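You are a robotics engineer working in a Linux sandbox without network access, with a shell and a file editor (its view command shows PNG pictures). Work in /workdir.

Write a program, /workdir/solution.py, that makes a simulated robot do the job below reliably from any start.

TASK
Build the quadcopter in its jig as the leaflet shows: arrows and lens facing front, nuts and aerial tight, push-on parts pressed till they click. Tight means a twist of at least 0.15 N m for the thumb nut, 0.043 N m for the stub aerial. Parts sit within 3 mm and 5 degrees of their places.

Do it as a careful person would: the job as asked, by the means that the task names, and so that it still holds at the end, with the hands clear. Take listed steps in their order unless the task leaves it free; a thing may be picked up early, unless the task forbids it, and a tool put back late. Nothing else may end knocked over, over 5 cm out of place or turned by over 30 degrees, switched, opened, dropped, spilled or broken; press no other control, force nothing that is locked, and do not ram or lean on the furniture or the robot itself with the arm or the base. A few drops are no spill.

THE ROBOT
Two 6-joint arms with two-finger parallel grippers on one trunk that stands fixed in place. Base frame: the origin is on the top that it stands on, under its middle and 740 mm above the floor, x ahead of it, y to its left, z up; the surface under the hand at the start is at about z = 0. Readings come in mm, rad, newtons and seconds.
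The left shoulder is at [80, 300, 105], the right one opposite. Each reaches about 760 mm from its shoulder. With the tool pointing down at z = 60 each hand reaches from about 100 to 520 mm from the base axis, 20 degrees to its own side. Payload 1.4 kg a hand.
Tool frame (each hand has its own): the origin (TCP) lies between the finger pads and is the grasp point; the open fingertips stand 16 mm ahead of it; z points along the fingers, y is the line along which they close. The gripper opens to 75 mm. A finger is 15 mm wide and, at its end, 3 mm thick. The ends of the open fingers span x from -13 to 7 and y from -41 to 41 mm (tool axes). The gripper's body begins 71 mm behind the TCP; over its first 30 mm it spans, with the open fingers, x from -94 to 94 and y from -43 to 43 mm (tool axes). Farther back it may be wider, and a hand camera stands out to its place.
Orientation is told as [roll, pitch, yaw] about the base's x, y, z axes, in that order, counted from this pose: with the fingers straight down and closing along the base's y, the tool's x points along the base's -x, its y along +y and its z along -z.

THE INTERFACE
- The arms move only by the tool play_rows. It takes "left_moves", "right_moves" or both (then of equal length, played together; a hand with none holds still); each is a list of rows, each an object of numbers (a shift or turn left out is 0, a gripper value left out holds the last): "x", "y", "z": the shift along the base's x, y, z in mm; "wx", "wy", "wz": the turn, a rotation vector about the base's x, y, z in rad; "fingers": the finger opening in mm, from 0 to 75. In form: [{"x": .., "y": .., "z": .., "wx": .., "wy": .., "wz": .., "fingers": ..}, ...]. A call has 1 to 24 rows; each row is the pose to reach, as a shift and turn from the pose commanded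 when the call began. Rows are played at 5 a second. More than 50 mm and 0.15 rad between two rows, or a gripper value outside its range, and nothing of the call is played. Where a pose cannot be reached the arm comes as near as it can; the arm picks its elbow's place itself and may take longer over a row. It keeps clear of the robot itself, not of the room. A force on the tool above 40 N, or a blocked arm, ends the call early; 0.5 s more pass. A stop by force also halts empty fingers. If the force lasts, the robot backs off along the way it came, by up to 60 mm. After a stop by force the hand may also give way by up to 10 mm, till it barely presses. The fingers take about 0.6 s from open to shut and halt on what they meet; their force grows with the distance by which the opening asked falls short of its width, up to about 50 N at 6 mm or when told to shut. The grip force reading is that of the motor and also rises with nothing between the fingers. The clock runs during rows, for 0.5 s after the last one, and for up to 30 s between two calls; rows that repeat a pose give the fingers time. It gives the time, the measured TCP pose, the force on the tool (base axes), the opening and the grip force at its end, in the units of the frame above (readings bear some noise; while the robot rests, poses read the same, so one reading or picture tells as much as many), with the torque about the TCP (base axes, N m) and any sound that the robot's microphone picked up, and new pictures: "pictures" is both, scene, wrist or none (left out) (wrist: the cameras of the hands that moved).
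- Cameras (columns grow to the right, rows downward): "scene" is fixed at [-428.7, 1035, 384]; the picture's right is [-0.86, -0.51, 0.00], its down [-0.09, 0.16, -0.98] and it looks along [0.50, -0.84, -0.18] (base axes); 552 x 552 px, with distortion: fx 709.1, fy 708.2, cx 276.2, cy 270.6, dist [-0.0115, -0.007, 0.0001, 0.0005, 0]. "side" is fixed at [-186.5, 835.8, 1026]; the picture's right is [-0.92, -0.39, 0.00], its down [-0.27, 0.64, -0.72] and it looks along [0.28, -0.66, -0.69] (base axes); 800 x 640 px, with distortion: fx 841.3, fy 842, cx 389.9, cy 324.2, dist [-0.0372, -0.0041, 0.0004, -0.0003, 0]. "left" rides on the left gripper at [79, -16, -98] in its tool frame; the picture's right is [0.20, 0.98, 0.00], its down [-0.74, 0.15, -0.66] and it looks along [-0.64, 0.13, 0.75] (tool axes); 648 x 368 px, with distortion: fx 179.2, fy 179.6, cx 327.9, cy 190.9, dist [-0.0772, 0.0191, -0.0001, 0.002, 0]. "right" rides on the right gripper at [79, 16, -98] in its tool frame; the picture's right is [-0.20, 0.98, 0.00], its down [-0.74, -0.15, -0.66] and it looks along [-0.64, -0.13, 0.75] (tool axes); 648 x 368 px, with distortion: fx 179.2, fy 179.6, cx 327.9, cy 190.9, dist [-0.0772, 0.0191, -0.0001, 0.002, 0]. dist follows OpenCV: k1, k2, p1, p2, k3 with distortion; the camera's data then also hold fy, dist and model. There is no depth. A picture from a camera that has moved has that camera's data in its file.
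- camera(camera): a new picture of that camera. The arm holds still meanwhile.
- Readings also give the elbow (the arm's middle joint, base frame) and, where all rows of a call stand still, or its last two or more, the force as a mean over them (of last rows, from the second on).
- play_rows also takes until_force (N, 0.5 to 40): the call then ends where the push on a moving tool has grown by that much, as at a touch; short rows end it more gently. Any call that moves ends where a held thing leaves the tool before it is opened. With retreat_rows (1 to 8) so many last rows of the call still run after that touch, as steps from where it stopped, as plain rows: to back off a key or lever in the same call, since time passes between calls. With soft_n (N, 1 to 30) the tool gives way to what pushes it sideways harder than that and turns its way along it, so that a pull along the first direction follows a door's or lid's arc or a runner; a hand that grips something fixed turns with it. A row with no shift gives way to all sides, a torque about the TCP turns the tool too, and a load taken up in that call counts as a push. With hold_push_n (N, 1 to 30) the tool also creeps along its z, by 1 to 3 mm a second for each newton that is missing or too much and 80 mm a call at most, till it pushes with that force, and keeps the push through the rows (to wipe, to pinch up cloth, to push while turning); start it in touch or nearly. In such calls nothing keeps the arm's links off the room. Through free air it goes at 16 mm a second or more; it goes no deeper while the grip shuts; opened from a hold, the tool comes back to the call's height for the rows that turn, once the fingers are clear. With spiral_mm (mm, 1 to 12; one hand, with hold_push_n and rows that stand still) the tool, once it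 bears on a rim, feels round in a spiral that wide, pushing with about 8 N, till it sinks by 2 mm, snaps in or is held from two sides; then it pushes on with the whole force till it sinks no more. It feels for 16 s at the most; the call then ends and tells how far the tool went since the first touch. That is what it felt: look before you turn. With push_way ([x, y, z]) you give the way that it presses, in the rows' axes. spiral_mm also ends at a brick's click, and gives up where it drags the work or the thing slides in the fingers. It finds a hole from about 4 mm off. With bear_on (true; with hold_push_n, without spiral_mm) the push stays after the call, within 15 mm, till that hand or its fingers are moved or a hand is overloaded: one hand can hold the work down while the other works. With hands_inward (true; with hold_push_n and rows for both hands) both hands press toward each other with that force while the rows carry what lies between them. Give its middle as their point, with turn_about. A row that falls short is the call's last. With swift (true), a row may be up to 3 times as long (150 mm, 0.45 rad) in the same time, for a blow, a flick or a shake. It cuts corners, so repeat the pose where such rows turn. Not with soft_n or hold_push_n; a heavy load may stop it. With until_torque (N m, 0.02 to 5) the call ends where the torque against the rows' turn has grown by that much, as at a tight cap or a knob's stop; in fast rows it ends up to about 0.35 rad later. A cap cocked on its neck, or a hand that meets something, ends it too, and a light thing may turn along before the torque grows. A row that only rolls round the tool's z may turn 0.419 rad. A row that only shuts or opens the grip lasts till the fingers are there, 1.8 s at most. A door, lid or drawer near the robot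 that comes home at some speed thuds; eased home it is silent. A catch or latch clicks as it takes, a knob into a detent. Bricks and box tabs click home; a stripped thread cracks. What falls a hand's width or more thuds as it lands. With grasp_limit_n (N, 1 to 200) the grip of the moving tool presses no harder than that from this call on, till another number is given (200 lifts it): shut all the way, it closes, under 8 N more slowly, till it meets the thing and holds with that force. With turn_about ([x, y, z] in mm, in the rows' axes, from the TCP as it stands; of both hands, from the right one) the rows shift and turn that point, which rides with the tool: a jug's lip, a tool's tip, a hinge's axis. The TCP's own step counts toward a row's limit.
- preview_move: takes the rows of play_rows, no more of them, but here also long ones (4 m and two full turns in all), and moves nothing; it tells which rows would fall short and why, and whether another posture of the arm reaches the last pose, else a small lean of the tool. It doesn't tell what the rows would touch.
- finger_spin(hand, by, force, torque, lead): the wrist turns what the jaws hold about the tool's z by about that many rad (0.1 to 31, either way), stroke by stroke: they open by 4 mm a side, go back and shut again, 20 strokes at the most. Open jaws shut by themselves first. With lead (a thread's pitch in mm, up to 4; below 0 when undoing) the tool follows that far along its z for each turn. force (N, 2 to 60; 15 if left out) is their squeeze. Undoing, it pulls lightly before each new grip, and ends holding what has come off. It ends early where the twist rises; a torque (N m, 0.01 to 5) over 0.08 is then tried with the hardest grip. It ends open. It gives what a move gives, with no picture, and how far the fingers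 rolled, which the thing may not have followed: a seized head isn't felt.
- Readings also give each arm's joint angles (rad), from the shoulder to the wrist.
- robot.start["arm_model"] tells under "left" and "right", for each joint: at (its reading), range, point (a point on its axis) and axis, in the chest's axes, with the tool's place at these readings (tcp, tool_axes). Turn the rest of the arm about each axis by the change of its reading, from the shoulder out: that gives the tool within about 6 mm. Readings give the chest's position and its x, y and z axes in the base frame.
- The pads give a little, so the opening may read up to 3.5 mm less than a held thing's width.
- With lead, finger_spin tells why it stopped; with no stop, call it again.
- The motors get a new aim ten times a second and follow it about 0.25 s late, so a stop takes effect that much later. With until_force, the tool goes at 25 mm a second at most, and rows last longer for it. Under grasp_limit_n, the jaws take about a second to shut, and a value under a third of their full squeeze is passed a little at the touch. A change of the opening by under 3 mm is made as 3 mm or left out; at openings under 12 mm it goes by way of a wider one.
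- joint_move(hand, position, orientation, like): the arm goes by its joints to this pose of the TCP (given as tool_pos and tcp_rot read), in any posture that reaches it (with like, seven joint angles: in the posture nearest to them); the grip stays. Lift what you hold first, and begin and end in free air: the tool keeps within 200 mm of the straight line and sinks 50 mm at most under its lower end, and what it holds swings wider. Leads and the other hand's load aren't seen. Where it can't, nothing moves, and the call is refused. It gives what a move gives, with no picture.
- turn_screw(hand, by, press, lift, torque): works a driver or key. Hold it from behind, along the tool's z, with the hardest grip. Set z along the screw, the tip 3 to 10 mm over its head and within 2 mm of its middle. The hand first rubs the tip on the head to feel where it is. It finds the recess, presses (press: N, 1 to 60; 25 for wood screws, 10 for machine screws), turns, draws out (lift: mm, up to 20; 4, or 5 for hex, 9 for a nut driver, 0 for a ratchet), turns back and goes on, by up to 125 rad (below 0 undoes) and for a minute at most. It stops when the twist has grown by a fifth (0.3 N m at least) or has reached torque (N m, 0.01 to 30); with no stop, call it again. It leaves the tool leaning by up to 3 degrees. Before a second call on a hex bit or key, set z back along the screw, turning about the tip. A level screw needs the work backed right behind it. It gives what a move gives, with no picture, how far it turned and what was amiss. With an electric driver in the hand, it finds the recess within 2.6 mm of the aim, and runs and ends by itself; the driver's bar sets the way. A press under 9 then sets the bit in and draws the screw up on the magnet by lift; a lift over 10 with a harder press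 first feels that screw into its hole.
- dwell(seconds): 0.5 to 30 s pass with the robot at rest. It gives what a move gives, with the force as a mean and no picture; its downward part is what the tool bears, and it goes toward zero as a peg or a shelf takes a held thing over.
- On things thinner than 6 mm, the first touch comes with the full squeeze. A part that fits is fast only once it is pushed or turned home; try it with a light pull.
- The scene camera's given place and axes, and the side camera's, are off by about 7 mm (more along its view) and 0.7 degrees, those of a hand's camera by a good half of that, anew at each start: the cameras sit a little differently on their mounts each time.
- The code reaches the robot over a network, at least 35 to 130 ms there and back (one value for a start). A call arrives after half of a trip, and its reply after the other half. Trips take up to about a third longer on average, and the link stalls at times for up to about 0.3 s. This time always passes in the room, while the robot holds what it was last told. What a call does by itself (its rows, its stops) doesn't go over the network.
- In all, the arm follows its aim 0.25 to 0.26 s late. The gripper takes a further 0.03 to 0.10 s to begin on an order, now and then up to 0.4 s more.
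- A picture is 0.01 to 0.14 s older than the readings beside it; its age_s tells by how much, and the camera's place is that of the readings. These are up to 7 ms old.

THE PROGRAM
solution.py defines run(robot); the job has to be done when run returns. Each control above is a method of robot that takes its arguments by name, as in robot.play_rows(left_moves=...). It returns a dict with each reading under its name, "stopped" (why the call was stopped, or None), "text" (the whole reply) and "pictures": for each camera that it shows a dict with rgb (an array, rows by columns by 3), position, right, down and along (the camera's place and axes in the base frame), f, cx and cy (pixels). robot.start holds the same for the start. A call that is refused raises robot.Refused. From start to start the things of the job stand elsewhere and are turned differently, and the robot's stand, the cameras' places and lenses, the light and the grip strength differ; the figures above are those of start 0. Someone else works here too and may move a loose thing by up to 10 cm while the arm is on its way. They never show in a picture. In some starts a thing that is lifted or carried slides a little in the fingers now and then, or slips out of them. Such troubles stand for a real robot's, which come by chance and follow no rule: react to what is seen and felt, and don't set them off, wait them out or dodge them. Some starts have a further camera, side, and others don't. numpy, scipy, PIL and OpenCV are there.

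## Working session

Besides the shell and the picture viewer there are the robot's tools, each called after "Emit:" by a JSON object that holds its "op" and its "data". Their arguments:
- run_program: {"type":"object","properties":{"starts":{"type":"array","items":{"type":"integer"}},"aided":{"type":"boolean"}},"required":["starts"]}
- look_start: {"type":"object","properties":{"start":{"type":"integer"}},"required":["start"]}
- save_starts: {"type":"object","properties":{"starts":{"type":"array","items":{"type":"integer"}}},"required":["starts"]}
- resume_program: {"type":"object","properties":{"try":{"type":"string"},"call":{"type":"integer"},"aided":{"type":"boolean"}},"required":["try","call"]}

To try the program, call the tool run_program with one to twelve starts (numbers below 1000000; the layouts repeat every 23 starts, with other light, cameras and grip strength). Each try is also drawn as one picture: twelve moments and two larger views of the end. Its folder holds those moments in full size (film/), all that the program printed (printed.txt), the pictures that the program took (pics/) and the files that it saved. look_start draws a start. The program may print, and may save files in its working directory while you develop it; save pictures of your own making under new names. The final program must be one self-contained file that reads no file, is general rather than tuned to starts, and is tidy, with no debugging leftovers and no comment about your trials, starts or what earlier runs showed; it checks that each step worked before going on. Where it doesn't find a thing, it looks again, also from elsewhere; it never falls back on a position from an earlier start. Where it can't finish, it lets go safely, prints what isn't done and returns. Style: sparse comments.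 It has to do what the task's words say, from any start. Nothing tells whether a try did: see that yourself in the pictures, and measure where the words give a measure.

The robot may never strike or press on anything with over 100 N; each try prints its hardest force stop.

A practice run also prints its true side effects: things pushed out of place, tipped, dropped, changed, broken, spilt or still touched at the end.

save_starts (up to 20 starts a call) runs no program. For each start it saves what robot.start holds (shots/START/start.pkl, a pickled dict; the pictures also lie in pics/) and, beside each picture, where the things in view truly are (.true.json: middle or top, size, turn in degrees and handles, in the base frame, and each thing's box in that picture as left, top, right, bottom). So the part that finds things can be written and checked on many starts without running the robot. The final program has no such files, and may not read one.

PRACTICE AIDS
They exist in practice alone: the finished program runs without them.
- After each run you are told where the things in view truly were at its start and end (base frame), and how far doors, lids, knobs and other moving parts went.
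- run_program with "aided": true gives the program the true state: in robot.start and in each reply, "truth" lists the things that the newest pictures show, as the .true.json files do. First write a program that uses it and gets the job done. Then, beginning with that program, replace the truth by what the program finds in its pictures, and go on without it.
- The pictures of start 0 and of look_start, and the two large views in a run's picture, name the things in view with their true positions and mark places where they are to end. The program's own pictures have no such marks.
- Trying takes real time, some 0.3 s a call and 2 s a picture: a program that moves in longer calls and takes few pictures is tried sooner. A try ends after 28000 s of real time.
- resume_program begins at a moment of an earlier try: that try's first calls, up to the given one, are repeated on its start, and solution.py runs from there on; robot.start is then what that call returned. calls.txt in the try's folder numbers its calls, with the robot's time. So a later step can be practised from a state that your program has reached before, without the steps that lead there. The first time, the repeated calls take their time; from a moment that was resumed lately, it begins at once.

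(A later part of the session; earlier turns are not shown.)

```bash
cd /workdir && cat src/h_cell.py
```

```text
# ---------------------------------------------------------------- the workplace

GAZES = np.array([rz(a) @ ry(-p) @ rx(s) @ DOWN for a in np.arange(24) * PI / 12
                  for p in (-0.35, -0.15, 0, 0.15, 0.3, 0.45, 0.65) for s in (-0.4, -0.2, 0, 0.2, 0.4)])
PARKED = np.array([0, -0.25, 1.8, 1.35, PI / 2, 0])
RAISED = np.array([0, 0.1, 1.2, 1.35, PI / 2, 0])
RETREATS = [(20, 0, 0), (45, 0, 0), (30, 25, 0), (55, 45, 0), (100, 0, 0), (90, 70, 0), (160, 40, 0)] + [
    (up, back, turn * PI / 4) for up, back in ((25, 30), (8, 35), (50, 70)) for turn in (4, 2, -2, 1, -1, 3, -3, 0)]
LIFTS = np.array([(0, -lift, bend, 0, 0, 0) for lift, bend in ((0.06, 0), (0.15, 0.05), (0.3, 0.15), (0.1, -0.15))])
SIGHT = unit(np.array([0, -0.42, 1]))
FLOOR_GRID = grid((-60, -720), (860, 680), 4)
LEAFLET_BEHIND_JIG, LEAFLET_DEPTH, LEAFLET_WIDTH = 152, 230, 420


def best_run(gains, places):
    """The ends of the stretch with the largest sum, and that sum."""
    total = np.r_[0, gains.cumsum()]
    end = (total - np.minimum.accumulate(total)).argmax()
    start = total[:end + 1].argmin()
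    edges = np.r_[places - 2, places[-1] + 2]
    return edges[start], edges[end], total[end] - total[start]


class Cell:
    """The two arms, what they have found, and their ways through it."""

    def __init__(self, robot):
        self.cal = Calibration()
        self.hands = [Hand(robot, side, self.cal) for side in SIDES]
        self.jig, self.parts, self.views, self.surveyed = None, [], [], False
        self.table, self.table_turn = np.array([[-20., -425.], [735., 340.]]), 0.0
        self.leaflet, self.measured = (455, -330, 330), False
        self.lay_ground()

    def other(self, hand):
        return self.hands[1 - self.hands.index(hand)]

    def off_table(self, points):
        """Distances beyond the table's front, right, back and left edges."""
        local = points[..., :2] @ rz(self.table_turn)[:2, :2]
        return np.concatenate([self.table[0] - local, local - self.table[1]], -1)

    def lay_ground(self):
        """The heights of all that never moves. Walls stand at the back and right, other work lies on the left."""
        x, y = Heights.cells()
        cos, sin = np.float32([np.cos(self.table_turn), np.sin(self.table_turn)])
        u, v, ground = x * cos + y * sin, y * cos - x * sin, np.zeros(Heights.SHAPE, np.int16)
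        (front, right), (back, left) = self.table
        self.top = (u > front) & (u < back) & (v > right) & (v < left)
        wall, (foot, low, high) = 15 * self.measured, self.leaflet
        other_work = np.where(v > left + 110, 300 if self.measured else 70, 70)
        for part in self.parts:
            if part.state == 'loose' and self.off_table(part.middle())[3] > -15:
                away = np.hypot(x - part.middle()[0], y - part.middle()[1]) - part.kind.radius
                other_work = np.select([away < 22, away < 110], [0, np.minimum(other_work // 2, 75)], other_work)
        blocks = [(v > left + 20, other_work), ((u > back + wall) | (v < right - wall) | (np.hypot(np.maximum(x, 0), y) < 28), 900),
                  ((v > low - 4) & (v < high + 4), np.clip((u - foot) * 1.6 + 6, 0, 265))]
        blocks += [(np.hypot(x, y) < r, height) for r, height in ((40, 112), (51, 72), (57, 52))]
        for side in SIDES:
            a, b, _ = np.float32(apply(self.cal.foot(side), SHOULDER[side]))
            blocks += [(np.hypot(x - a, y - b) < 46, 170),
                       ((abs(x - a + 7) < 43) & (abs(y - b) < 106), np.clip(72 - 0.6 * abs(y - b), 0, 60))]
        for where, height in blocks:
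            np.maximum(ground, where * np.int16(10 * height), out=ground)
        self.ground = Heights(ground)
        self.remap()

    def heights_without(self, part, to_come=()):
        return Heights(self.ground.map, [apply(b.T, s.points) for b in [*self.standing(part), *to_come] for s in b.model.solids])

    def remap(self):
        """Until the parts are known, anything may stand on the table."""
        known = self.heights_without(None) if self.jig else self.ground
        self.heights = known if self.surveyed else Heights(np.maximum(known.map, 620))

    def room(self, hand, q, extra=10):
        frames = hand.frames(q)
        load = None if hand.load is None else apply(self.cal.mount(hand.side) @ hand.grip, hand.load.kind.skin)
        return np.min([self.heights.room(hand.side, frames, hand.gap, extra, load), apart(frames, self.other(hand).frames()) + 5,
                       off_itself(hand.side, q, hand.gap) + 6 - max(extra, 8)], 0)

    def clear_way(self, hand, a, b, extra=10, least=6):
        return self.room(hand, np.linspace(a, b, int(abs(b - a).max() / 0.025) + 3), extra).min() > least

    def retreats(self, hand, q):
        """Postures above or beside this one: with the tool kept as it is where that can be, or lifted from the shoulder."""
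        T = hand.tool(q)
        inward = unit((SHOULDER[hand.side] - T[:3, 3]) * [1, 1, 0])
        found = hand.readings(np.array([shifted(T, up * UP + rz(turn) @ inward * back) for up, back, turn in RETREATS]))
        found = np.r_[found[np.isfinite(found).all(1)], q + LIFTS]
        return hand.within_range(found[np.argsort(hand.slack(found) < 0.02, kind='stable')])

    def ways_out(self, hand, q):
        """This posture, and roomy ones near it to which the way from it is clear."""
        extra = 1 if self.room(hand, q, 1) > -3 else -5
        least, ways = min(4, self.room(hand, q, extra) - 1), [q]
        for way in self.retreats(hand, q):
            if len(ways) < 7 and self.room(hand, way) > 6 and self.clear_way(hand, q, way, extra, least):
                ways.append(way)
        return ways

    def work_free(self, hand):
        """Moves a hand that has no clear way out to where it has more room."""
        found = self.retreats(hand, hand.q)
        ways = np.array([np.linspace(hand.q, way, 9)[1:] for way in found])
        hand.sweep(found[(np.minimum(self.room(hand, ways, -5), 5).sum(1) + np.minimum(self.room(hand, found), 10)).argmax()], 15)

    def route(self, hand, q, start=None):
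        if hand.slack(q) < -0.02:
            return None
        starts, ends = self.ways_out(hand, hand.q if start is None else start), self.ways_out(hand, q)
        for i, j in sorted(itertools.product(range(len(starts)), range(len(ends))), key=sum):
            if self.clear_way(hand, starts[i], ends[j]):
                return [starts[i]] * (i > 0) + [ends[j]] + [q] * (j > 0)
        for via in [PARKED, *(np.where(np.arange(6) % 5, raised, share * starts[0] + (1 - share) * q)
                              for raised in (PARKED, RAISED) for share in (0.5, 0, 1, 0.25, 0.75))]:
            i = next((i for i, way in enumerate(starts) if self.clear_way(hand, way, via)), None)
            j = next((j for j, way in enumerate(ends) if i is not None and self.clear_way(hand, via, way)), None)
            if j is not None:
                return [starts[i]] * (i > 0) + [via, ends[j]] + [q] * (j > 0)
        return None

    def hand_out(self):
        return max(self.hands, key=lambda hand: abs(hand.q - PARKED).max())

    def park(self, hand):
        if abs(hand.q - PARKED).max() > 0.15:
            self.travel(hand, PARKED, False)

    def travel(self, hand, q, make_way=True):
        if make_way:
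            self.park(self.other(hand))
        way = self.route(hand, q)
        if way is None and self.route(hand, PARKED) is None:
            self.work_free(hand)
            way = self.route(hand, q)
        if way is None:
            raise Fault(f'the {hand.side} arm has no free way')
        for step in way:
            hand.sweep(step)

    # ------------------------------------------------------------ looking

    def viewpoints(self, hand, target, distances):
        """Postures that look at a point, with how slanted the view is and the distance."""
        mount = self.cal.mount(hand.side)
        ray = mount[:3, :3] @ SIGHT
        T = np.array([pose(target - R @ (mount[:3, 3] + d * ray), R) for R in GAZES for d in distances])
        q, slant = hand.readings(T), np.arccos(-T[:, 2, :3] @ ray)
        good = np.flatnonzero((hand.slack(q) > 0.1) & (q[:, 2] < 2.5) & (slant < 1.0))
        good = good[self.room(hand, q[good], 16) > 18] if len(good) else good
        return q[good], slant[good], np.tile(distances, len(GAZES))[good]

    def look_from(self, hand, postures, cost):
        """A picture from the cheapest of the postures that the arm can get to."""
        for k in np.argsort(cost)[:6]:
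            if self.route(hand, postures[k]):
                with contextlib.suppress(Fault):
                    self.travel(hand, postures[k])
                    return self.look(hand)
        return None

    def look_at(self, hand, target, distance=250, slant=0.0):
        self.park(self.other(hand))
        q, slants, distances = self.viewpoints(hand, target, distance * np.array([0.85, 1, 1.15, 1.35]))
        return self.look_from(hand, q, 1.5 * (slants - slant) ** 2 + abs(distances - distance) / 150
                              + 0.1 * abs(q - hand.q).max(1, initial=0))

    def look(self, hand):
        view = hand.picture()
        self.place_view(view)
        self.tone(hand, view)
        return view

    def place_view(self, view):
        mount = self.cal.mount(view.side)
        view.T = self.cal.tool(view.side, view.q, view.lag) @ mount
        view.riders = [(gripper_model(round(view.gap)), inv(mount))]

    def on_table(self, spots, margin=12, beyond=0):
        """beyond is how much of the bench that joins the table on the left counts as well."""
        off = self.off_table(spots)
        next_door = (off[..., :3].max(-1) < 0) & (off[..., 3] > 0) & (off[..., 3] < beyond)
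        return next_door | (off.max(-1) < margin) & (self.ground.above(spots * [1, 1, 0], 0) > -10)

    def tone(self, hand, view):
        """Evens out a picture's colours and marks where loose parts could show."""
        pixels = grid((1.5, 1.5), view.size, 4)
        shape, spots = pixels.shape[:2], view.on_plane(pixels, 0)
        unhidden = view.trace(view.with_riders([]), view.rays(pixels))[0] < 0
        free = unhidden & self.on_table(spots, 3)
        likely = free | unhidden & self.on_table(view.on_plane(pixels, 30), beyond=130)
        view.free = cv2.resize(np.uint8(likely.reshape(shape)), tuple(view.size), interpolation=cv2.INTER_NEAREST) > 0
        if self.measured:
            view.brink = (*rz(self.table_turn)[:2, 1], self.table[1, 1])
        if self.jig:
            free &= abs(apply(inv(self.jig.T), spots)[:, :2]).max(1) > 99
        free = free.reshape(shape)
        small = reduced(view, shape)[free]
        if len(small) > 300:
            blueness = tones(small) @ [0, -1, 1]
            hand.table_colours.append(np.median(small[blueness > np.percentile(blueness, 85) - 0.1], 0))
        even_out(view, free, np.median(hand.table_colours or [TABLE], 0))

    def measure_table(self):
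        """Finds the table's edges and the leaflet's foot from where the pictures show bare table."""
        spots = np.concatenate([FLOOR_GRID, 0 * FLOOR_GRID[..., :1]], -1)
        votes = 0
        for view in self.views:
            self.place_view(view)
            local = apply(inv(view.T), spots)
            uv = view.pixels(local)
            tone = view.sample(uv, 'tones') - tones(TABLE)
            votes += ((norm(tone[..., 1:]) < 0.055) & (abs(tone[..., 0]) < 0.55) & view.inside(uv, 2)
                      & (view.sample(uv, 'burnt') == 0) & (local[..., 2] > 0.35 * norm(local)) & (norm(local) < 750))
        us, vs, best = FLOOR_GRID[0, :, 0], FLOOR_GRID[:, 0, 1], None
        for turn in np.arange(-6, 6.1, 0.5) * DEG:
            cells = np.float32((FLOOR_GRID @ rz(-turn)[:2, :2] - FLOOR_GRID[0, 0]) / 4)
            bare = cv2.remap(np.float32(votes >= 2), cells, None, cv2.INTER_LINEAR)
            right, left, across = best_run(bare[:, (us > 120) & (us < 480)].mean(1) - 0.3, vs)
            _, back, along = best_run(bare[(vs > right) & (vs < left)].mean(0) - 0.2, us)
            if best is None or across + along > best[0]:
                best = across + along, turn, bare, right, left, back
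        _, self.table_turn, bare, right, left, back = best
        u, v = self.jig.T[:2, 3] @ rz(self.table_turn)[:2, :2]
        foot = best_run(np.where(us > u + 104, 0.5 - bare[abs(vs - v) < 130].mean(0), -1), us)[0]
        foot = min(foot, u + LEAFLET_BEHIND_JIG)
        strip = 0.35 - bare[:, (us > foot + 6) & (us < foot + 50)].mean(1)
        low, high, _ = best_run(np.where(abs(vs - v) < 300, strip, -1), vs)
        self.leaflet = foot, min(low, high - LEAFLET_WIDTH), max(high, low + LEAFLET_WIDTH)
        self.table, self.measured = np.array([[-20, right], [min(back, foot + LEAFLET_DEPTH), left]]), True
        self.lay_ground()

    def open_to(self, view, spots):
        """Which spots a view shows from near by and from well above."""
        self.place_view(view)
        rays = spots - view.T[:3, 3]
        passing = spots - np.linspace(0.4, 0.9, 6)[:, None, None] * rays
        return (view.inside(view.project(spots), 20) & (norm(rays) < 350) & (unit(rays)[:, 2] < -0.55)
                & (view.trace(view.with_riders([]), unit(rays))[0] < 0) & (self.ground.above(passing, 0).min(0) > 0))

    def survey(self, views, times):
        """Adds views until every spot within reach has been seen so many times."""
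        spots = grid(self.table[0] + [90, 30], self.table[1] + [-30, 50], 30).reshape(-1, 2)
        spots = np.c_[spots, np.zeros(len(spots))] @ rz(-self.table_turn)
        spots = spots[self.on_table(spots, 0, 50) & (abs(spots - self.jig.T[:3, 3]).max(1) > 105)]
        seen = sum((self.open_to(view, spots) for view in views), np.zeros(len(spots)))
        for hand, sign in zip(self.hands, (1, -1)):
            own = (sign * spots[:, 1] > 0) & (norm(spots - SHOULDER[hand.side]) < 680)
            for _ in range(7):
                wanting = spots[own & (seen < times)]
                if len(wanting) < 3:
                    break
                around = norm(wanting[:, None] - wanting) < 120
                target = wanting[around.sum(1).argmax()]
                own &= norm(spots - target) > 45
                view = self.look_at(hand, target)
                if view:
                    views.append(view)
                    seen += self.open_to(view, spots)

    def sight_jig(self, view):
        """Finds the jig in a view and learns the arm's errors from it."""
        seen = None
        if self.jig and any(s[0] == view.side for s in self.cal.sightings):
            seen = Body(self.jig.model, self.jig.T, spread_of(8, 3))
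            fit([view], [seen], (6, 4, 3, 2), coarse=12)
        if seen is None or seen.support < 0.58:
            seen = find_jig(view)
        if seen is None or seen.support < 0.5 or seen.extent < 450:
            return False
        if self.jig is None:
            self.jig = Body(JIG.model, resting(JIG, 0, seen.T[:2, 3], heading(seen.T)))
            self.jig.anchor = self.jig.T, spread_of((100, 100, 0.01), (0.01, 0.01, 30))
        self.cal.add(view, self.jig, seen.T, 4 * seen.doubt + spread_of(0.35, 0.1))
        self.cal.solve(3)
        return True

    def calibrate(self, hand):
        """Looks at the jig from postures that differ as much as can be."""
        self.park(self.other(hand))
        been, sighted = [], 0
        for _ in range(16):
            centre = self.jig.T[:3, 3] if self.jig else np.array([360., 0, 0])
            q, slant, _ = self.viewpoints(hand, centre + 15 * UP, np.array([205, 250, 310] if sighted > 1 else [260, 300]))
            novelty = np.min([norm((q - b) * [1.5, 2, 2, 1.5, 1.5, 0.7]) for b in been], 0) if been else 0
            view = self.look_from(hand, q, (0.8 if sighted > 1 else 3) * slant ** 2 - novelty)
            been.append(hand.q)
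            if view is not None:
                hand.find_mount(view)
                self.place_view(view)
                self.views.append(view)
                sighted += self.sight_jig(view)
            if sighted >= 7:
                return
        raise Fault(f'the {hand.side} camera has not found the jig')

    # ------------------------------------------------------------ finding the parts

    def standing(self, but=None):
        return [self.jig] + [part for part in self.parts if part.state != 'held' and part is not but]

    def missing(self, kind):
        return kind.count - sum(part.kind is kind for part in self.parts)

    def second_looks(self, part, views):
        """The part as the nearest views that take it in have it."""
        near = [(norm(part.middle() - view.T[:3, 3]), k) for k, view in enumerate(views)
                if view.inside(view.project(part.middle()), 12)]
        looks = []
        for distance, k in sorted(near):
            if distance < 430 and (len(looks) < 4 or sum(seen.looks_right() for _, seen in looks) < 3):
                seen = refit(views[k], part, self.standing(part), 6, 4)
                looks += [(views[k], seen)] * int(seen.shown > 0.75)
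        return looks

    def find_parts(self, views, anyhow=False):
        """Adds the missing parts that the views show; with anyhow also those that have tipped or lie off the table."""
        keys = list(dict.fromkeys(kind.key for kind in KINDS if self.missing(kind)))
        patches = [{key: blots(view, key, view.free) for key in keys} for view in views]
        beyond = 115 if anyhow else 20
        for key in keys:
            kinds = [kind for kind in KINDS if kind.key == key]
            seeds = [(view.on_plane(middle, 10)[0], view, middle, area)
                     for view, found in zip(views, patches) for middle, area in found[key]]
            seeds.sort(key=lambda seed: norm(seed[0] - seed[1].T[:3, 3]) + 500 * (self.off_table(seed[0])[3] > 12))
            tried = []
            for at, view, middle, area in seeds:
                patch = view.rays(middle + grid((-2, -2), (3, 3), 2))
                if (not any(map(self.missing, kinds)) or norm(at - view.T[:3, 3]) > 480 or self.off_table(at)[3] > beyond + 20
                        or sum(norm(at - t) < 15 for t in tried) > 3 or (view.trace(self.standing(), patch)[0] >= 0).any()):
                    continue
                part = explain(view, middle, area, kinds, self.standing(), anyhow)
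                tried += [at] * (part is not None)
                if part and self.missing(part.kind) and part.looks_right() and self.on_table(part.middle(), beyond=beyond):
                    looks = [(v, seen) for v, seen in self.second_looks(part, views) if v is not view]
                    if sum(seen.looks_right() for _, seen in looks) >= min(0.3 * len(looks), 2):
                        self.parts.append(part)
                        self.learn_from(part, [(view, part)] + looks)

    def learn_from(self, part, looks):
        """Uses the lines of sight to a loose part to learn the arms' errors away from the jig."""
        part.mark = Body(part.model, part.T)
        part.mark.anchor = part.T, spread_of((50, 50, 0.2), (0.1, 0.1, 40))
        for view, seen in looks:
            if seen.looks_right():
                ray = unit(seen.T[:3, 3] - view.T[:3, 3])
                doubt = spread_of(0.9, 20)
                doubt[:3, :3] += 12 ** 2 * np.outer(ray, ray)
                self.cal.add(view, part.mark, seen.T, doubt)

    def take_stock(self):
        """Learns the arms' errors, the table and the parts."""
        for hand in self.hands:
            self.park(hand)
        for hand in self.hands:
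            self.calibrate(hand)
            self.park(hand)
            self.views.append(self.look(hand))
        for times in (2, 4, 6):
            self.measure_table()
            self.survey(self.views, times)
            self.measure_table()
            for view in self.views:
                self.tone(self.hands[SIDES.index(view.side)], view)
            self.find_parts(self.views, anyhow=times > 4)
            self.cal.solve(3)
            for part in self.parts:
                part.T = laid_flat(part.kind, part.rest, pose(part.mark.T[:3, 3], part.T[:3, :3]))
            if not any(map(self.missing, KINDS)):
                break
        self.jig.anchor = self.jig.T, spread_of(0.01, 0.01)
        dump_views(self.views)  # DEV
        self.surveyed, self.views = True, []
        self.lay_ground()

    def review(self, view, around, within=200):
        """Checks the loose parts near a point against a view, and looks for those that have gone."""
        gone = []
        for part in self.parts:
            if part.state == 'loose' and norm(part.middle() - around) < within and norm(part.middle() - view.T[:3, 3]) < 330:
                seen = refit(view, part, self.standing(part), 4, 5)
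                if seen.looks_right():
                    part.T = seen.T if norm(part.middle() - around) < 20 else part.T
                elif seen.shown > 0.8 and seen.is_gone():
                    note('gone', view, seen, part.kind.name)
                    gone.append(part)
        if gone:
            self.find_again(gone, [view])
        return not gone

    def find_lying(self, views):
        """Adds the missing parts that the views show on the table and clear of other things."""
        known, heights = list(self.parts), self.heights_without(None)
        self.find_parts(views, anyhow=True)
        self.parts = [part for part in self.parts if part in known or heights.above(apply(part.T, part.kind.skin), 4).min() > -2]

    def find_again(self, gone, views, *kinds):
        self.parts = [part for part in self.parts if part not in gone]
        self.find_lying(views)
        self.search([*kinds, *(part.kind for part in gone)], [part.middle() for part in gone], views)

    def search_round(self, kinds, point, views):
        """Looks for missing parts round a point, on the table and on whatever stands there."""
        for (distance, slant), hand in itertools.product(((280, 0), (230, 0.55)), self.hands):
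            if any(map(self.missing, kinds)) and not hand.load:
                views += filter(None, [self.look_at(hand, point, distance, slant)])
                self.find_lying(views)
        near = [view for view in views if view.inside(view.project(point), 25) and norm(view.T[:3, 3] - point) < 400][-5:]
        for kind in kinds:
            if self.missing(kind) and len(near) > 1:
                dump_perch(self, kind, near, point)  # DEV
                self.parts += filter(None, [perched_part(near, kind, self.standing(), self.heights_without(None), point)])

    def search(self, kinds, near=(), views=()):
        """Looks for missing parts, first near some points and then all over the table."""
        self.surveyed, views = False, list(views)
        self.remap()
        for points, times in (near, 1), ([self.jig.T[:3, 3] + DECK * UP], 3):
            for point in points:
                self.search_round(kinds, point, views)
            if any(map(self.missing, kinds)):
                self.survey(views, times)
                self.find_parts(views, anyhow=True)
        self.surveyed = True
        self.lay_ground()
```

```bash
cd /workdir && cat src/i_plan.py src/j_goals.py src/k_handle.py
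```

```text
# ---------------------------------------------------------------- planning grasps

# The fingers close along axis on point, reach depth past it and stay floor above the table. A hold with a
# penalty only serves for carrying. What is held is either round about the part's z, and may then be taken from
# any side, or has faces: their normal and how far they are apart.
Hold = collections.namedtuple('Hold', 'point axis width depth floor penalty any_side faces', defaults=[0, False, None])
# A leg takes a part from source to target, where it lies in the way rest; None leaves that to chance.
Leg = collections.namedtuple('Leg', 'cost hand hold grasp source target rest last')
ALONG_X, ALONG_Y, ALONG_Z = (1, 0, 0), (0, 1, 0), (0, 0, 1)


def by_faces(point, axis, width, depth, floor, penalty=0):
    return Hold(point, axis, width, depth, floor, penalty, faces=(axis, width))


HOLDS = {ARM: [by_faces((x, 0, 4.2), ALONG_Y, 16.2, 4, 0.3, 0.3 * (x != -70)) for x in (-70, -83, -50, -28)]
         + [Hold((0, 0, 15), ALONG_Y, 23.4, 8, 5.5, 0.1, True)],
         BOARD: [by_faces((0, 0, 10.5), axis, 27, 7, 4) for axis in (ALONG_X, ALONG_Y)],
         NUT: [Hold((0, 0, 14.3), ALONG_Y, 25, 7, 5, 0, True)],
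         CONTROLLER: [by_faces((0, 0, 6.5), axis, 32, 6, 1.2) for axis in (ALONG_X, ALONG_Y)],
         DOME: [Hold((0, 0, 20), ALONG_Y, 55, 10, 8, 0, True)],
         BATTERY: [by_faces((0, 0, 18), ALONG_X, 29, 7, 10), by_faces((0, 0, 18), ALONG_Y, 56, 7, 10)]
         + [by_faces((0, y, 18), ALONG_X, 29, 7, 4, 0.3) for y in (-18, 18)],
         NOSE: [by_faces((0, 0, 15), ALONG_Y, 21.9, 7, 7.5), by_faces((-3.5, 0, 16), ALONG_X, 27, 7, 4, 0.3)],
         PUCK: [Hold((0, 0, 28.5), ALONG_Y, 25.8, 7, 10, 0, True), Hold((0, 0, 7), ALONG_Y, 17.3, 6, 3, 0.3),
                by_faces((0, 0, 17), ALONG_Z, 35, 6, 3, 0.5)],
         AERIAL: [Hold((0, 0, 36), ALONG_Y, 12.7, 11, 10, 0, True), Hold((0, 0, 18), ALONG_Y, 13.5, 6, 3, 0.3)],
         TEAL_PROP: [Hold((0, 0, 10), ALONG_Y, 12, 6, 4), Hold((0, 0, 10), ALONG_Y, 12, 6, 1, 0.2),
                     Hold((0, 0, 11.5), ALONG_Y, 12, 4, 7.2, 0.3, True)]}
HOLDS[ORANGE_PROP] = HOLDS[TEAL_PROP]
SCREWED = (NUT, AERIAL)
HOVER, FINGER_END, REGRASP_COST = 22, 15.8, 4
SPOTS = grid((110, -420), (440, 421), 12).reshape(-1, 2)
LAST_RESORTS = sorted(itertools.product((0, 3, 7, 14), (0, 0.15, -0.15, 0.3, -0.3, 0.5, -0.5)), key=lambda way: way[0] + 35 * abs(way[1]))


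def opening(hold, taking):
    return min(hold.width + (14 if taking and not hold.penalty else 9), 75)


@functools.cache
def holds(kind, rest, rough):
    """The proper holds, or the rough ones, which may also be askew."""
    if not rough:
        return [hold for hold in HOLDS[kind] if not hold.penalty]
    R, found = kind.rests[rest][:3, :3], []
    for hold in HOLDS[kind]:
        any_way = hold.any_side and abs(R[2, 2]) > 0.9
        turns = (0,) if any_way and not kind.fold else range(0, 180, 15) if any_way else (0, -14, 14, -28, 28, -42, 42)
        for turn, cant in itertools.product(np.array(turns) * DEG, (0, -0.25, 0.25)):
            axis, askew = rz(turn) @ R @ hold.axis, 0 if any_way else abs(turn)
            found.append(hold._replace(axis=tuple(unit(axis + cant * UP) @ R), floor=min(hold.floor, 7.2),
                                       width=hold.width / np.cos(askew) + 14 * np.tan(askew) + 12 * abs(cant),
                                       penalty=0.1 + hold.penalty + 4 * askew + 8 * abs(cant)))
    return found


def alone(kind, T):
    return Heights(0, [apply(T, s.points) for s in kind.model.solids])


@functools.lru_cache(1)
def alone_at_rest(kind, rest):
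    return alone(kind, kind.rests[rest])


def approaches(T, own, hold, tilts, floor=0.7):
    """Tool poses, in the frame of a part that lies at T, that take it by a hold. own is the map of its heights."""
    point, axis, found = apply(T, hold.point), T[:3, :3] @ hold.axis, []
    body = np.vstack([finger_points(FINGER_ROOT, hold.width + 2), finger_points(FINGER_TIP, hold.width + 5), *HAND.values()])
    for y, tilt in itertools.product((axis, -axis) if abs(axis[2]) < 0.3 else (), tilts * DEG):
        z = unit(y * y[2] - UP)
        R = np.c_[np.cross(y, z), y, z] @ ry(tilt)
        spare = point[2] - floor - 6.2 * abs(np.sin(tilt)) - abs(y[2]) * opening(hold, True) / 2
        depth = min(hold.depth, spare / -R[2, 2])
        tool = pose(point + (depth - FINGER_END) * R[:, 2], R)
        if depth > 1 and own.above(apply(tool, body), 0).min() > -0.5:
            found.append(inv(T) @ tool)
    return np.array(found).reshape(-1, 4, 4)


@functools.cache
def grasps(kind, rest, hold):
    tilts = np.arange(-54, 55, 6) if hold.penalty else np.arange(-36, 37, 9) if rest == 0 else np.r_[-48:-31:2, -14, 0, 14, 32:49:2]
    return approaches(kind.rests[rest], alone_at_rest(kind, rest), hold, tilts, hold.floor if rest == 0 else 0.7)


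def pinches(kind, T):
    """Holds between any opposite faces of a part that lies at T, also with the edges of the pads."""
    found = []
    for point, normal, _ in zip(*speckles(kind, 900)):
        far = np.full(1, 1e5)
        opposite = kind.model.cast(kind.middle + point - 200 * normal, normal[None], far)[1][0]
        width, slope = 200 - far[0], abs(T[2, :3] @ normal)
        centre = point - normal * width / 2
        if opposite @ normal < -0.95 and 7 < width < 62 and slope < 0.3:
            found.append(by_faces(kind.middle + centre, normal, width, 5, 0, 0.1 + norm(np.cross(centre, normal)) / 12 + 4 * slope))
    kept = []
    for hold in sorted(found, key=lambda hold: hold.penalty):
        away = [norm(hold.point - other.point) for other in kept if abs(hold.axis @ other.axis) > 0.9]
        if len(away) < 8 and min(away, default=9) > 2.5:
            kept.append(hold)
    return [hold._replace(point=hold.point + aside * np.cross(T[2, :3], hold.axis), penalty=hold.penalty + abs(aside) / 2)
            for hold in kept for aside in (0, -3.5, 3.5)]


def twins(kind, T):
    """The poses in which a part looks as it does at T."""
    n = kind.fold or (24 if abs(T[2, 2]) > 0.7 else 1)
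    return np.array([T @ pose(R=rz(2 * PI * k / n)) for k in range(n)])


def best_spots(room):
    """Those of the spots that have room, spread over where the arms work best."""
    for wish in (170, 0), (200, 80), (200, -80), (320, 210), (320, -210), (270, 0), (230, 180), (230, -180):
        merit = np.where(room > 9, np.minimum(room, 45) - 0.3 * norm(SPOTS - wish), -np.inf)
        if np.isfinite(merit.max()):
            yield SPOTS[merit.argmax()]
            room = np.where(norm(SPOTS - SPOTS[merit.argmax()]) < 35, 0, room)


class Planner:
    """Finds the cheapest way to bring a part to its goal, if need be by putting it down and taking it anew.

    places are the poses in which a leg can end, first those at the goal, and to_go what is left to pay from each.
    """

    def __init__(self, cell, part, goal, to_come=()):
        self.cell, self.part, self.kind = cell, part, part.kind
        self.heights = cell.heights_without(part, to_come)
        self.places = twins(self.kind, goal)
        self.ends = len(self.places)
        self.rests, self.to_go = np.zeros(self.ends, int), np.zeros(self.ends)

    def costs(self, hand, poses, grasp, gap, lean, hover=HOVER):
        """For each grasp (rows) and pose of the part: how awkward it is to hold it there."""
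        tools = poses @ grasp[:, None]
        q, above = hand.readings(tools), hand.readings(pose(hover * UP) @ tools)
        ease = np.minimum(hand.slack(q), hand.slack(above))
        cost, good = np.full(ease.shape, np.inf), ease > 0.035
        if good.any():
            frames = hand.frames(q[good])
            free, snug, roomy = (self.heights.room(hand.side, frames, gap, extra) > -0.2 for extra in (-5, 0, 4))
            own = np.minimum(off_itself(hand.side, q[good], gap), off_itself(hand.side, above[good], gap))
            free &= (apart(frames, self.cell.other(hand).frames(PARKED)) > 8) & (own > -6)
            failures = sum(abs(q[good] - bad).max(1) < 0.2 for bad in hand.failed)
            cost[good] = np.where(free, 0.06 / ease[good] + 1.5 * ~roomy + 15 * ~snug + 6 * failures
                                  + 4 * (own < 9) + 10 * (own < 5) + lean * (1 + tools[good][:, 2, 2]), np.inf)
        return cost

    def onward(self, hand, hold, grasp, rest):
        """The cost of bringing the part, so held, to each of the places."""
        ends, gap = self.places[:self.ends], opening(hold, False)
        fitting = np.full((len(grasp), self.ends), np.inf)
        if rest == 0 and not hold.penalty:
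            fitting = self.costs(hand, ends, grasp, gap + 5 * (self.kind in SCREWED), 30, ENTRY[self.kind] + 8)
            if self.kind in SCREWED:
                ahead, behind = (np.cumprod([np.roll(fitting < 15, way * k, 1) for k in range(16)], 0).sum(0) for way in (1, -1))
                fitting = np.where((np.minimum(ahead, behind) > 1) & (ahead + behind > 5), fitting + 40 / (ahead + behind + 1), np.inf)
        return np.c_[fitting, self.costs(hand, self.places[self.ends:], grasp, gap, 8) + REGRASP_COST]

    def free_room(self):
        return cv2.distanceTransform(np.uint8((self.heights.map < 20) & self.cell.top), cv2.DIST_L2, 3)

    def stations(self):
        """Ways to put the part down in free places."""
        kind, free, found = self.kind, self.free_room(), []
        for rest in {0, self.part.rest}:
            for turn in np.arange(12 // len(twins(kind, kind.rests[rest])) or 1) * PI / 6:
                outline = cv2.convexHull(np.float32(apply(resting(kind, rest, (0, 0), turn), kind.skin)[:, :2]))[:, 0]
                outline = np.vstack([outline, (outline + np.roll(outline, 1, 0)) / 2, outline / 2])
                room = Heights.lookup(free, SPOTS[:, None] + outline).min(1)
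                found += [(rest, twins(kind, resting(kind, rest, spot, turn))) for spot in best_spots(room)]
        return found

    def add_stations(self):
        found = self.stations()
        owner = np.repeat(range(len(found)), [len(poses) for _, poses in found])
        spots, rests, moves = np.concatenate([poses for _, poses in found]), np.array([r for r, _ in found])[owner], []
        self.places, self.rests = np.r_[self.places, spots], np.r_[self.rests, rests]
        for hand, rest in itertools.product(self.cell.hands, set(rests)):
            for hold in holds(self.kind, rest, False):
                grasp = grasps(self.kind, rest, hold)
                if len(grasp):
                    take = self.costs(hand, spots[rests == rest], grasp, opening(hold, True), 8)
                    moves.append((owner[rests == rest], take, self.onward(hand, hold, grasp, rest)))
        left = np.full(len(found), np.inf)
        for _ in range(4):
            self.to_go = np.r_[np.zeros(self.ends), left[owner]]
            for owners, take, onward in moves:
                np.minimum.at(left, owners, (take + (onward + self.to_go).min(1)[:, None]).min(0))

    def best_leg(self, rough=False):
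        sources, rest, options, legs = twins(self.kind, self.part.T), self.part.rest, [], []
        for hand, hold in itertools.product(self.cell.hands, holds(self.kind, rest, rough)):
            grasp = grasps(self.kind, rest, hold)
            take = self.costs(hand, sources, grasp, opening(hold, True), 8) + hold.penalty
            able = np.isfinite(take).any(1)
            if able.any():
                options.append((take.min(), hand, hold, grasp[able], take[able]))
        for least, hand, hold, grasp, take in sorted(options, key=lambda option: option[0]):
            if not rough or len(legs) < 6:
                total = take.min(1)[:, None] + self.onward(hand, hold, grasp, rest) + self.to_go
                g, k = np.unravel_index(total.argmin(), total.shape)
                if np.isfinite(total[g, k]):
                    legs.append(Leg(total[g, k], hand, hold, grasp[g], sources[take[g].argmin()], self.places[k],
                                    self.rests[k], k < self.ends))
        return min(legs, key=lambda leg: leg.cost, default=None)

    def first_leg(self, aside=False):
        """With aside, or for a perched part, this leg ends on the table."""
        aside = aside or self.part.perched
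        leg = None if aside else self.best_leg()
        if leg is None or leg.cost > REGRASP_COST + 1.5:
            self.add_stations()
            self.to_go[:self.ends] = np.inf if aside else 0
            leg = self.best_leg()
        if leg is None or leg.cost > 20:
            leg = min(filter(None, [leg, self.best_leg(rough=True)]), key=lambda leg: leg.cost, default=None)
        return leg

    def righting_leg(self, daring):
        """A leg that turns a fallen part as far upright as a hand can, and leaves it to settle as it will.

        The more daring, the higher over the table it may be let go for that.
        """
        kind, T, legs = self.kind, self.part.T, []
        spots = list(best_spots(Heights.lookup(self.free_room(), SPOTS) - 0.8 * kind.radius))[:5]
        if not spots:
            return None
        ways = list(itertools.product(np.arange(-75, 76, 5) * DEG, range(14, 50 + 8 * daring, 5)))
        tools = np.array([[pose([*spot, height], R) for R in [rz(turn * PI / 4) @ ry(tilt) @ DOWN for turn in range(8)]
                           for spot in spots] for tilt, height in ways])
        own = alone(kind, T)
        options = [(hold, approaches(T, own, hold, np.arange(-56, 57, 4))) for hold in pinches(kind, T)]
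        for hand in self.cell.hands:
            leaving = self.costs(hand, tools.reshape(-1, 4, 4), np.eye(4)[None], 45, 2).reshape(len(ways), -1)
            best = tools[np.arange(len(ways)), leaving.argmin(1)]
            for hold, grasp in (option for option in options if len(option[1])):
                places = best @ np.linalg.inv(grasp)[:, None]
                drop = (places[..., 2, :3] @ kind.skin.T).min(-1) + places[..., 2, 3]
                total = (self.costs(hand, T[None], grasp, opening(hold, True), 2) + hold.penalty + leaving.min(1)
                         + np.maximum(np.arccos(np.clip(places[..., 2, 2], -1, 1)) / DEG - 15, 0) / 3
                         + np.where((drop > -5) & (drop < 45), abs(drop) / (2 + daring ** 2 / 2), np.inf))
                g, k = np.unravel_index(total.argmin(), total.shape)
                if np.isfinite(total[g, k]):
                    legs.append(Leg(total[g, k], hand, hold, grasp[g], T, places[g, k], None, False))
        return min(legs, key=lambda leg: leg.cost, default=None)

    def next_leg(self, daring):
        if self.part.rest in self.kind.usual:
            return self.first_leg() or self.righting_leg(daring)
        return self.righting_leg(daring) or self.first_leg()

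    def way_down(self, leg, grasp):
        """Where best to put the part down, given how it truly lies in the fingers; if need be it leans or drops a little."""
        self.add_stations()
        for drop, lean in LAST_RESORTS:
            places = self.places[self.ends:] @ pose(R=rot(lean * grasp[:3, 1]))
            places[:, 2, 3] += drop - placed(places, self.kind.model.corners)[..., 2].min(1)
            total = self.costs(leg.hand, places, grasp[None], opening(leg.hold, False), 8)[0] + np.minimum(self.to_go[self.ends:], 50)
            k = total.argmin()
            if np.isfinite(total[k]):
                return leg._replace(grasp=grasp, target=places[k], rest=self.rests[self.ends + k], last=False)
        raise Fault(f'there is no place to put the {self.kind.name} down')


# ---------------------------------------------------------------- the leaflet

def seat(x, y, z, turn=0.0):
    return pose((x, y, DECK + z), rz(turn))


# host is the step whose part carries this one; None stands for the base plate.
Step = collections.namedtuple('Step', 'kind seat host', defaults=[None])
ARM_SEATS = [seat(79.9 * a, 79.9 * b, 0, np.arctan2(b, a)) for a, b in CORNERS]
STEPS = ([Step(ARM, T) for T in ARM_SEATS] + [Step(BOARD, seat(0, 0, 5.3))]
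         + [Step(NUT, seat(STUD * a, STUD * b, 7.8)) for a, b in CORNERS]
         + [Step(CONTROLLER, seat(0, 0, 18.5), 4), Step(DOME, seat(0, 0, 7.8), 4), Step(BATTERY, seat(68.8, 0, 0)),
            Step(NOSE, seat(-62.7, 0, 0)), Step(PUCK, seat(0, MAST, 0)), Step(AERIAL, seat(0, -MAST, 6.4))]
         + [Step(TEAL_PROP if k % 2 else ORANGE_PROP, T @ pose(20.8 * UP), k) for k, T in enumerate(ARM_SEATS)])
CLAMPED, BOLTED = 6, 9
# How high over its seat a part first meets what guides it.
ENTRY = {ARM: 20.8, BOARD: 15.5, NUT: 13, CONTROLLER: 5.6, DOME: 20.1, BATTERY: 7.9, NOSE: 5.2, PUCK: 10, AERIAL: 5.8,
         TEAL_PROP: 7, ORANGE_PROP: 7}


# ---------------------------------------------------------------- taking and leaving parts

class Handler:
    """Takes parts from the table and puts them down on it."""

    def __init__(self, cell):
        self.cell = cell

    def tool_for(self, hand, T, bias=np.eye(4)):
        """The tool pose that has the held part at T; bias corrects the hand's own reckoning."""
        return inv(bias) @ T @ inv(self.cell.cal.mount(hand.side) @ hand.grip)

    def held_at(self, hand, bias=np.eye(4)):
        return bias @ hand.camera() @ hand.grip

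    def descend(self, hand, tool):
        """Brings the open fingers down round a part; where they are to reach the table, till they touch it."""
        for height, stride in ((6, 10), (0, 3)):
            T = shifted(tool, height * UP)
            hand.line(T, stride)
            for tries_left in (2, 1, 0):
                hand.settle(T, 1.0 if height else 0.8, 2)
                if norm(gap_between(hand.tool(), T)[:3]) < 3:
                    break
                if hand.force[2] > 5 or not tries_left:
                    note('blocked', gap_between(hand.tool(), tool), hand, said(hand))
                    raise Fault(f'the {hand.side} hand has met something')
        if apply(tool, finger_points(FINGER_TIP, hand.gap))[:, 2].min() < 1.5 and hand.force[2] < 2.5:
            hand.line(shifted(tool, -1.3 * UP), 2)

    def as_gripped(self, hand, T, hold):
        """The pose of a part once the fingers have centred it, and whether they have also squared it."""
        tool, point = hand.tool(), apply(T, hold.point)
        y, square = tool[:3, 1], hold.faces is not None and hand.gap < hold.faces[1] + 0.5
        axis = T[:3, :3] @ hold.faces[0] if square else y if hold.faces else unit(y - T[:3, 2] * (T[:3, 2] @ y))
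        turn = np.cross(axis * np.sign(axis @ y), y)
        return pose(point + y * ((tool[:3, 3] - point) @ y), rot(unit(turn) * np.arcsin(norm(turn)))) @ pose(-point) @ T, square

    def take(self, part, leg, fussy=True):
        cell, hand, hold = self.cell, leg.hand, leg.hold
        view = cell.look_at(hand, part.middle(), 200)
        part.T = leg.source
        if view and not cell.review(view, part.middle()):
            raise Moved('something has been moved')
        hand.fingers(opening(hold, True))
        cell.travel(hand, hand.readings(shifted(part.T @ leg.grasp, HOVER * UP)))
        view = cell.look(hand)
        seen = refit(view, part, cell.standing(part), 4, 6)
        note('hover', view, seen, gap_between(seen.T, part.T), hand)
        if seen.is_gone() or fussy and not seen.seems_there():
            cell.find_again([part], [view])
            raise Moved(f'the {part.kind.name} is not where it was')
        part.T = seen.T if seen.support > 0.3 else part.T
        self.descend(hand, part.T @ leg.grasp)
        hand.fingers(0)
        if not (5 if hold.penalty else hold.width - 4.5) < hand.gap < hold.width + 2:
            raise Fault(f'the fingers have shut on {hand.gap:.0f} mm, which is not the {part.kind.name}')
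        T, square = self.as_gripped(hand, part.T, hold)
        view = cell.look(hand)
        seen = refit(view, Part(part.kind, T), cell.standing(part), 3, 3, 0.35 if square else 4)
        note('closed', view, seen, gap_between(seen.T, T), hand, gap_between(part.T @ leg.grasp, hand.tool()))
        hand.grip = inv(view.T) @ (seen.T if seen.support > 0.25 else T)
        hand.load, hand.hold, hand.held_gap, part.state = part, hold, hand.gap, 'held'
        if hold.penalty or part.perched:
            self.check_grip(hand, view, cell.standing())
        cell.remap()
        hand.rise(HOVER)

    def check_grip(self, hand, view, scene):
        """Finds the held part anew, and tells how far it has slid in the fingers."""
        kind, axes, was = hand.load.kind, (view.T @ inv(self.cell.cal.mount(hand.side)))[:3, :3], view.T @ hand.grip
        scene, tries = backdrop(scene, was[:3, 3], 220), []
        pivot = (view.T @ inv(self.cell.cal.mount(hand.side)) @ [0, 0, FINGER_END - 5, 1])[:3]
        for swing, wide in [(0, 0), (0, 1), (-0.15, 1), (0.15, 1), (-0.35, 1), (0.35, 1)]:
            seen = Part(kind, pose(pivot, rot(swing * axes[:, 1])) @ pose(-pivot) @ was)
            seen.spread = spread_of((3, 1, 3), (3, 8, 5), axes) if wide else spread_of((0.4, 0.3, 0.4), 0.4, axes)
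            fit([view], [seen, *scene], (5, 3, 2, 1.5) if wide else (2, 1.5), 8 * wide)
            judge(view, seen, scene)
            tries.append((seen.support + 0.5 * seen.match - 0.12 * wide - 0.15 * abs(swing), seen))
            if wide and tries[0][0] > max(tries[1][0], 0.35):
                break
        seen = max(tries, key=lambda t: t[0])[1]
        slid = norm(apply(seen.T, kind.model.corners) - apply(was, kind.model.corners)).max() * (seen is not tries[0][1])
        note('held', view, seen, gap_between(seen.T, was), np.round([t[0] for t in tries], 2), 'slid %.1f' % slid)
        hand.grip = inv(view.T) @ seen.T if slid else hand.grip
        return slid

    def leave(self, hand, T, rest, state):
        part, hand.load = hand.load, None
        part.T, part.rest, part.state, part.perched = T, rest, state, False
        self.cell.remap()

    def let_go(self, hand, gap, T, rest, state):
        self.leave(hand, T, rest, state)
        hand.fingers(gap)
        hand.rise(HOVER)

    def put_down(self, leg, goal):
        cell, hand, part = self.cell, leg.hand, leg.hand.load
        for _ in range(2):
            grasp = inv(cell.cal.mount(hand.side) @ hand.grip)
            if leg.rest is None and not leg.last:
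                T = leg.target @ leg.grasp @ inv(grasp)
                leg = leg._replace(grasp=grasp, target=shifted(T, max(-apply(T, part.model.corners)[:, 2].min(), 0) * UP))
            elif leg.last or norm(gap_between(grasp, leg.grasp)[3:]) > 5 * DEG:
                leg = Planner(cell, part, goal).way_down(leg, grasp)
            cell.travel(hand, hand.readings(shifted(self.tool_for(hand, leg.target), HOVER * UP)))
            if self.check_grip(hand, cell.look(hand), cell.standing()) < 3:
                break
        tool = self.tool_for(hand, leg.target)
        hand.line(shifted(tool, 4 * UP))
        hand.settle(shifted(tool, 4 * UP), 1.0, 2)
        hand.line(shifted(tool, -2 * UP), 2)
        note('down', gap_between(hand.tool(), tool), hand)
        rest = leg.rest or 0
        self.let_go(hand, opening(leg.hold, False), laid_flat(part.kind, rest, leg.target), rest, 'loose')
        view = cell.look(hand)
        seen = refit(view, part, cell.standing(part), 3, 5)
        note('left', view, seen, gap_between(seen.T, part.T))
        if leg.rest is None or seen.is_gone():
            cell.find_again([part], [view])
        elif seen.seems_there():
            part.T = seen.T
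            cell.remap()

    def back_off(self, hand):
        """Leaves the hand a little higher than it was, and open unless it holds a part."""
        part = hand.load
        if part and hand.gap < hand.held_gap - 6:
            hand.load, part.T, part.state = None, pose(hand.tool()[:3, 3] * [1, 1, 0]), 'loose'
            self.cell.find_again([part], [self.cell.look(hand)])
        elif self.cell.room(hand, hand.q) < 6:
            hand.relax()
            if not part:
                hand.fingers(min(hand.gap + 10, 75))
            hand.rise(HOVER)
```

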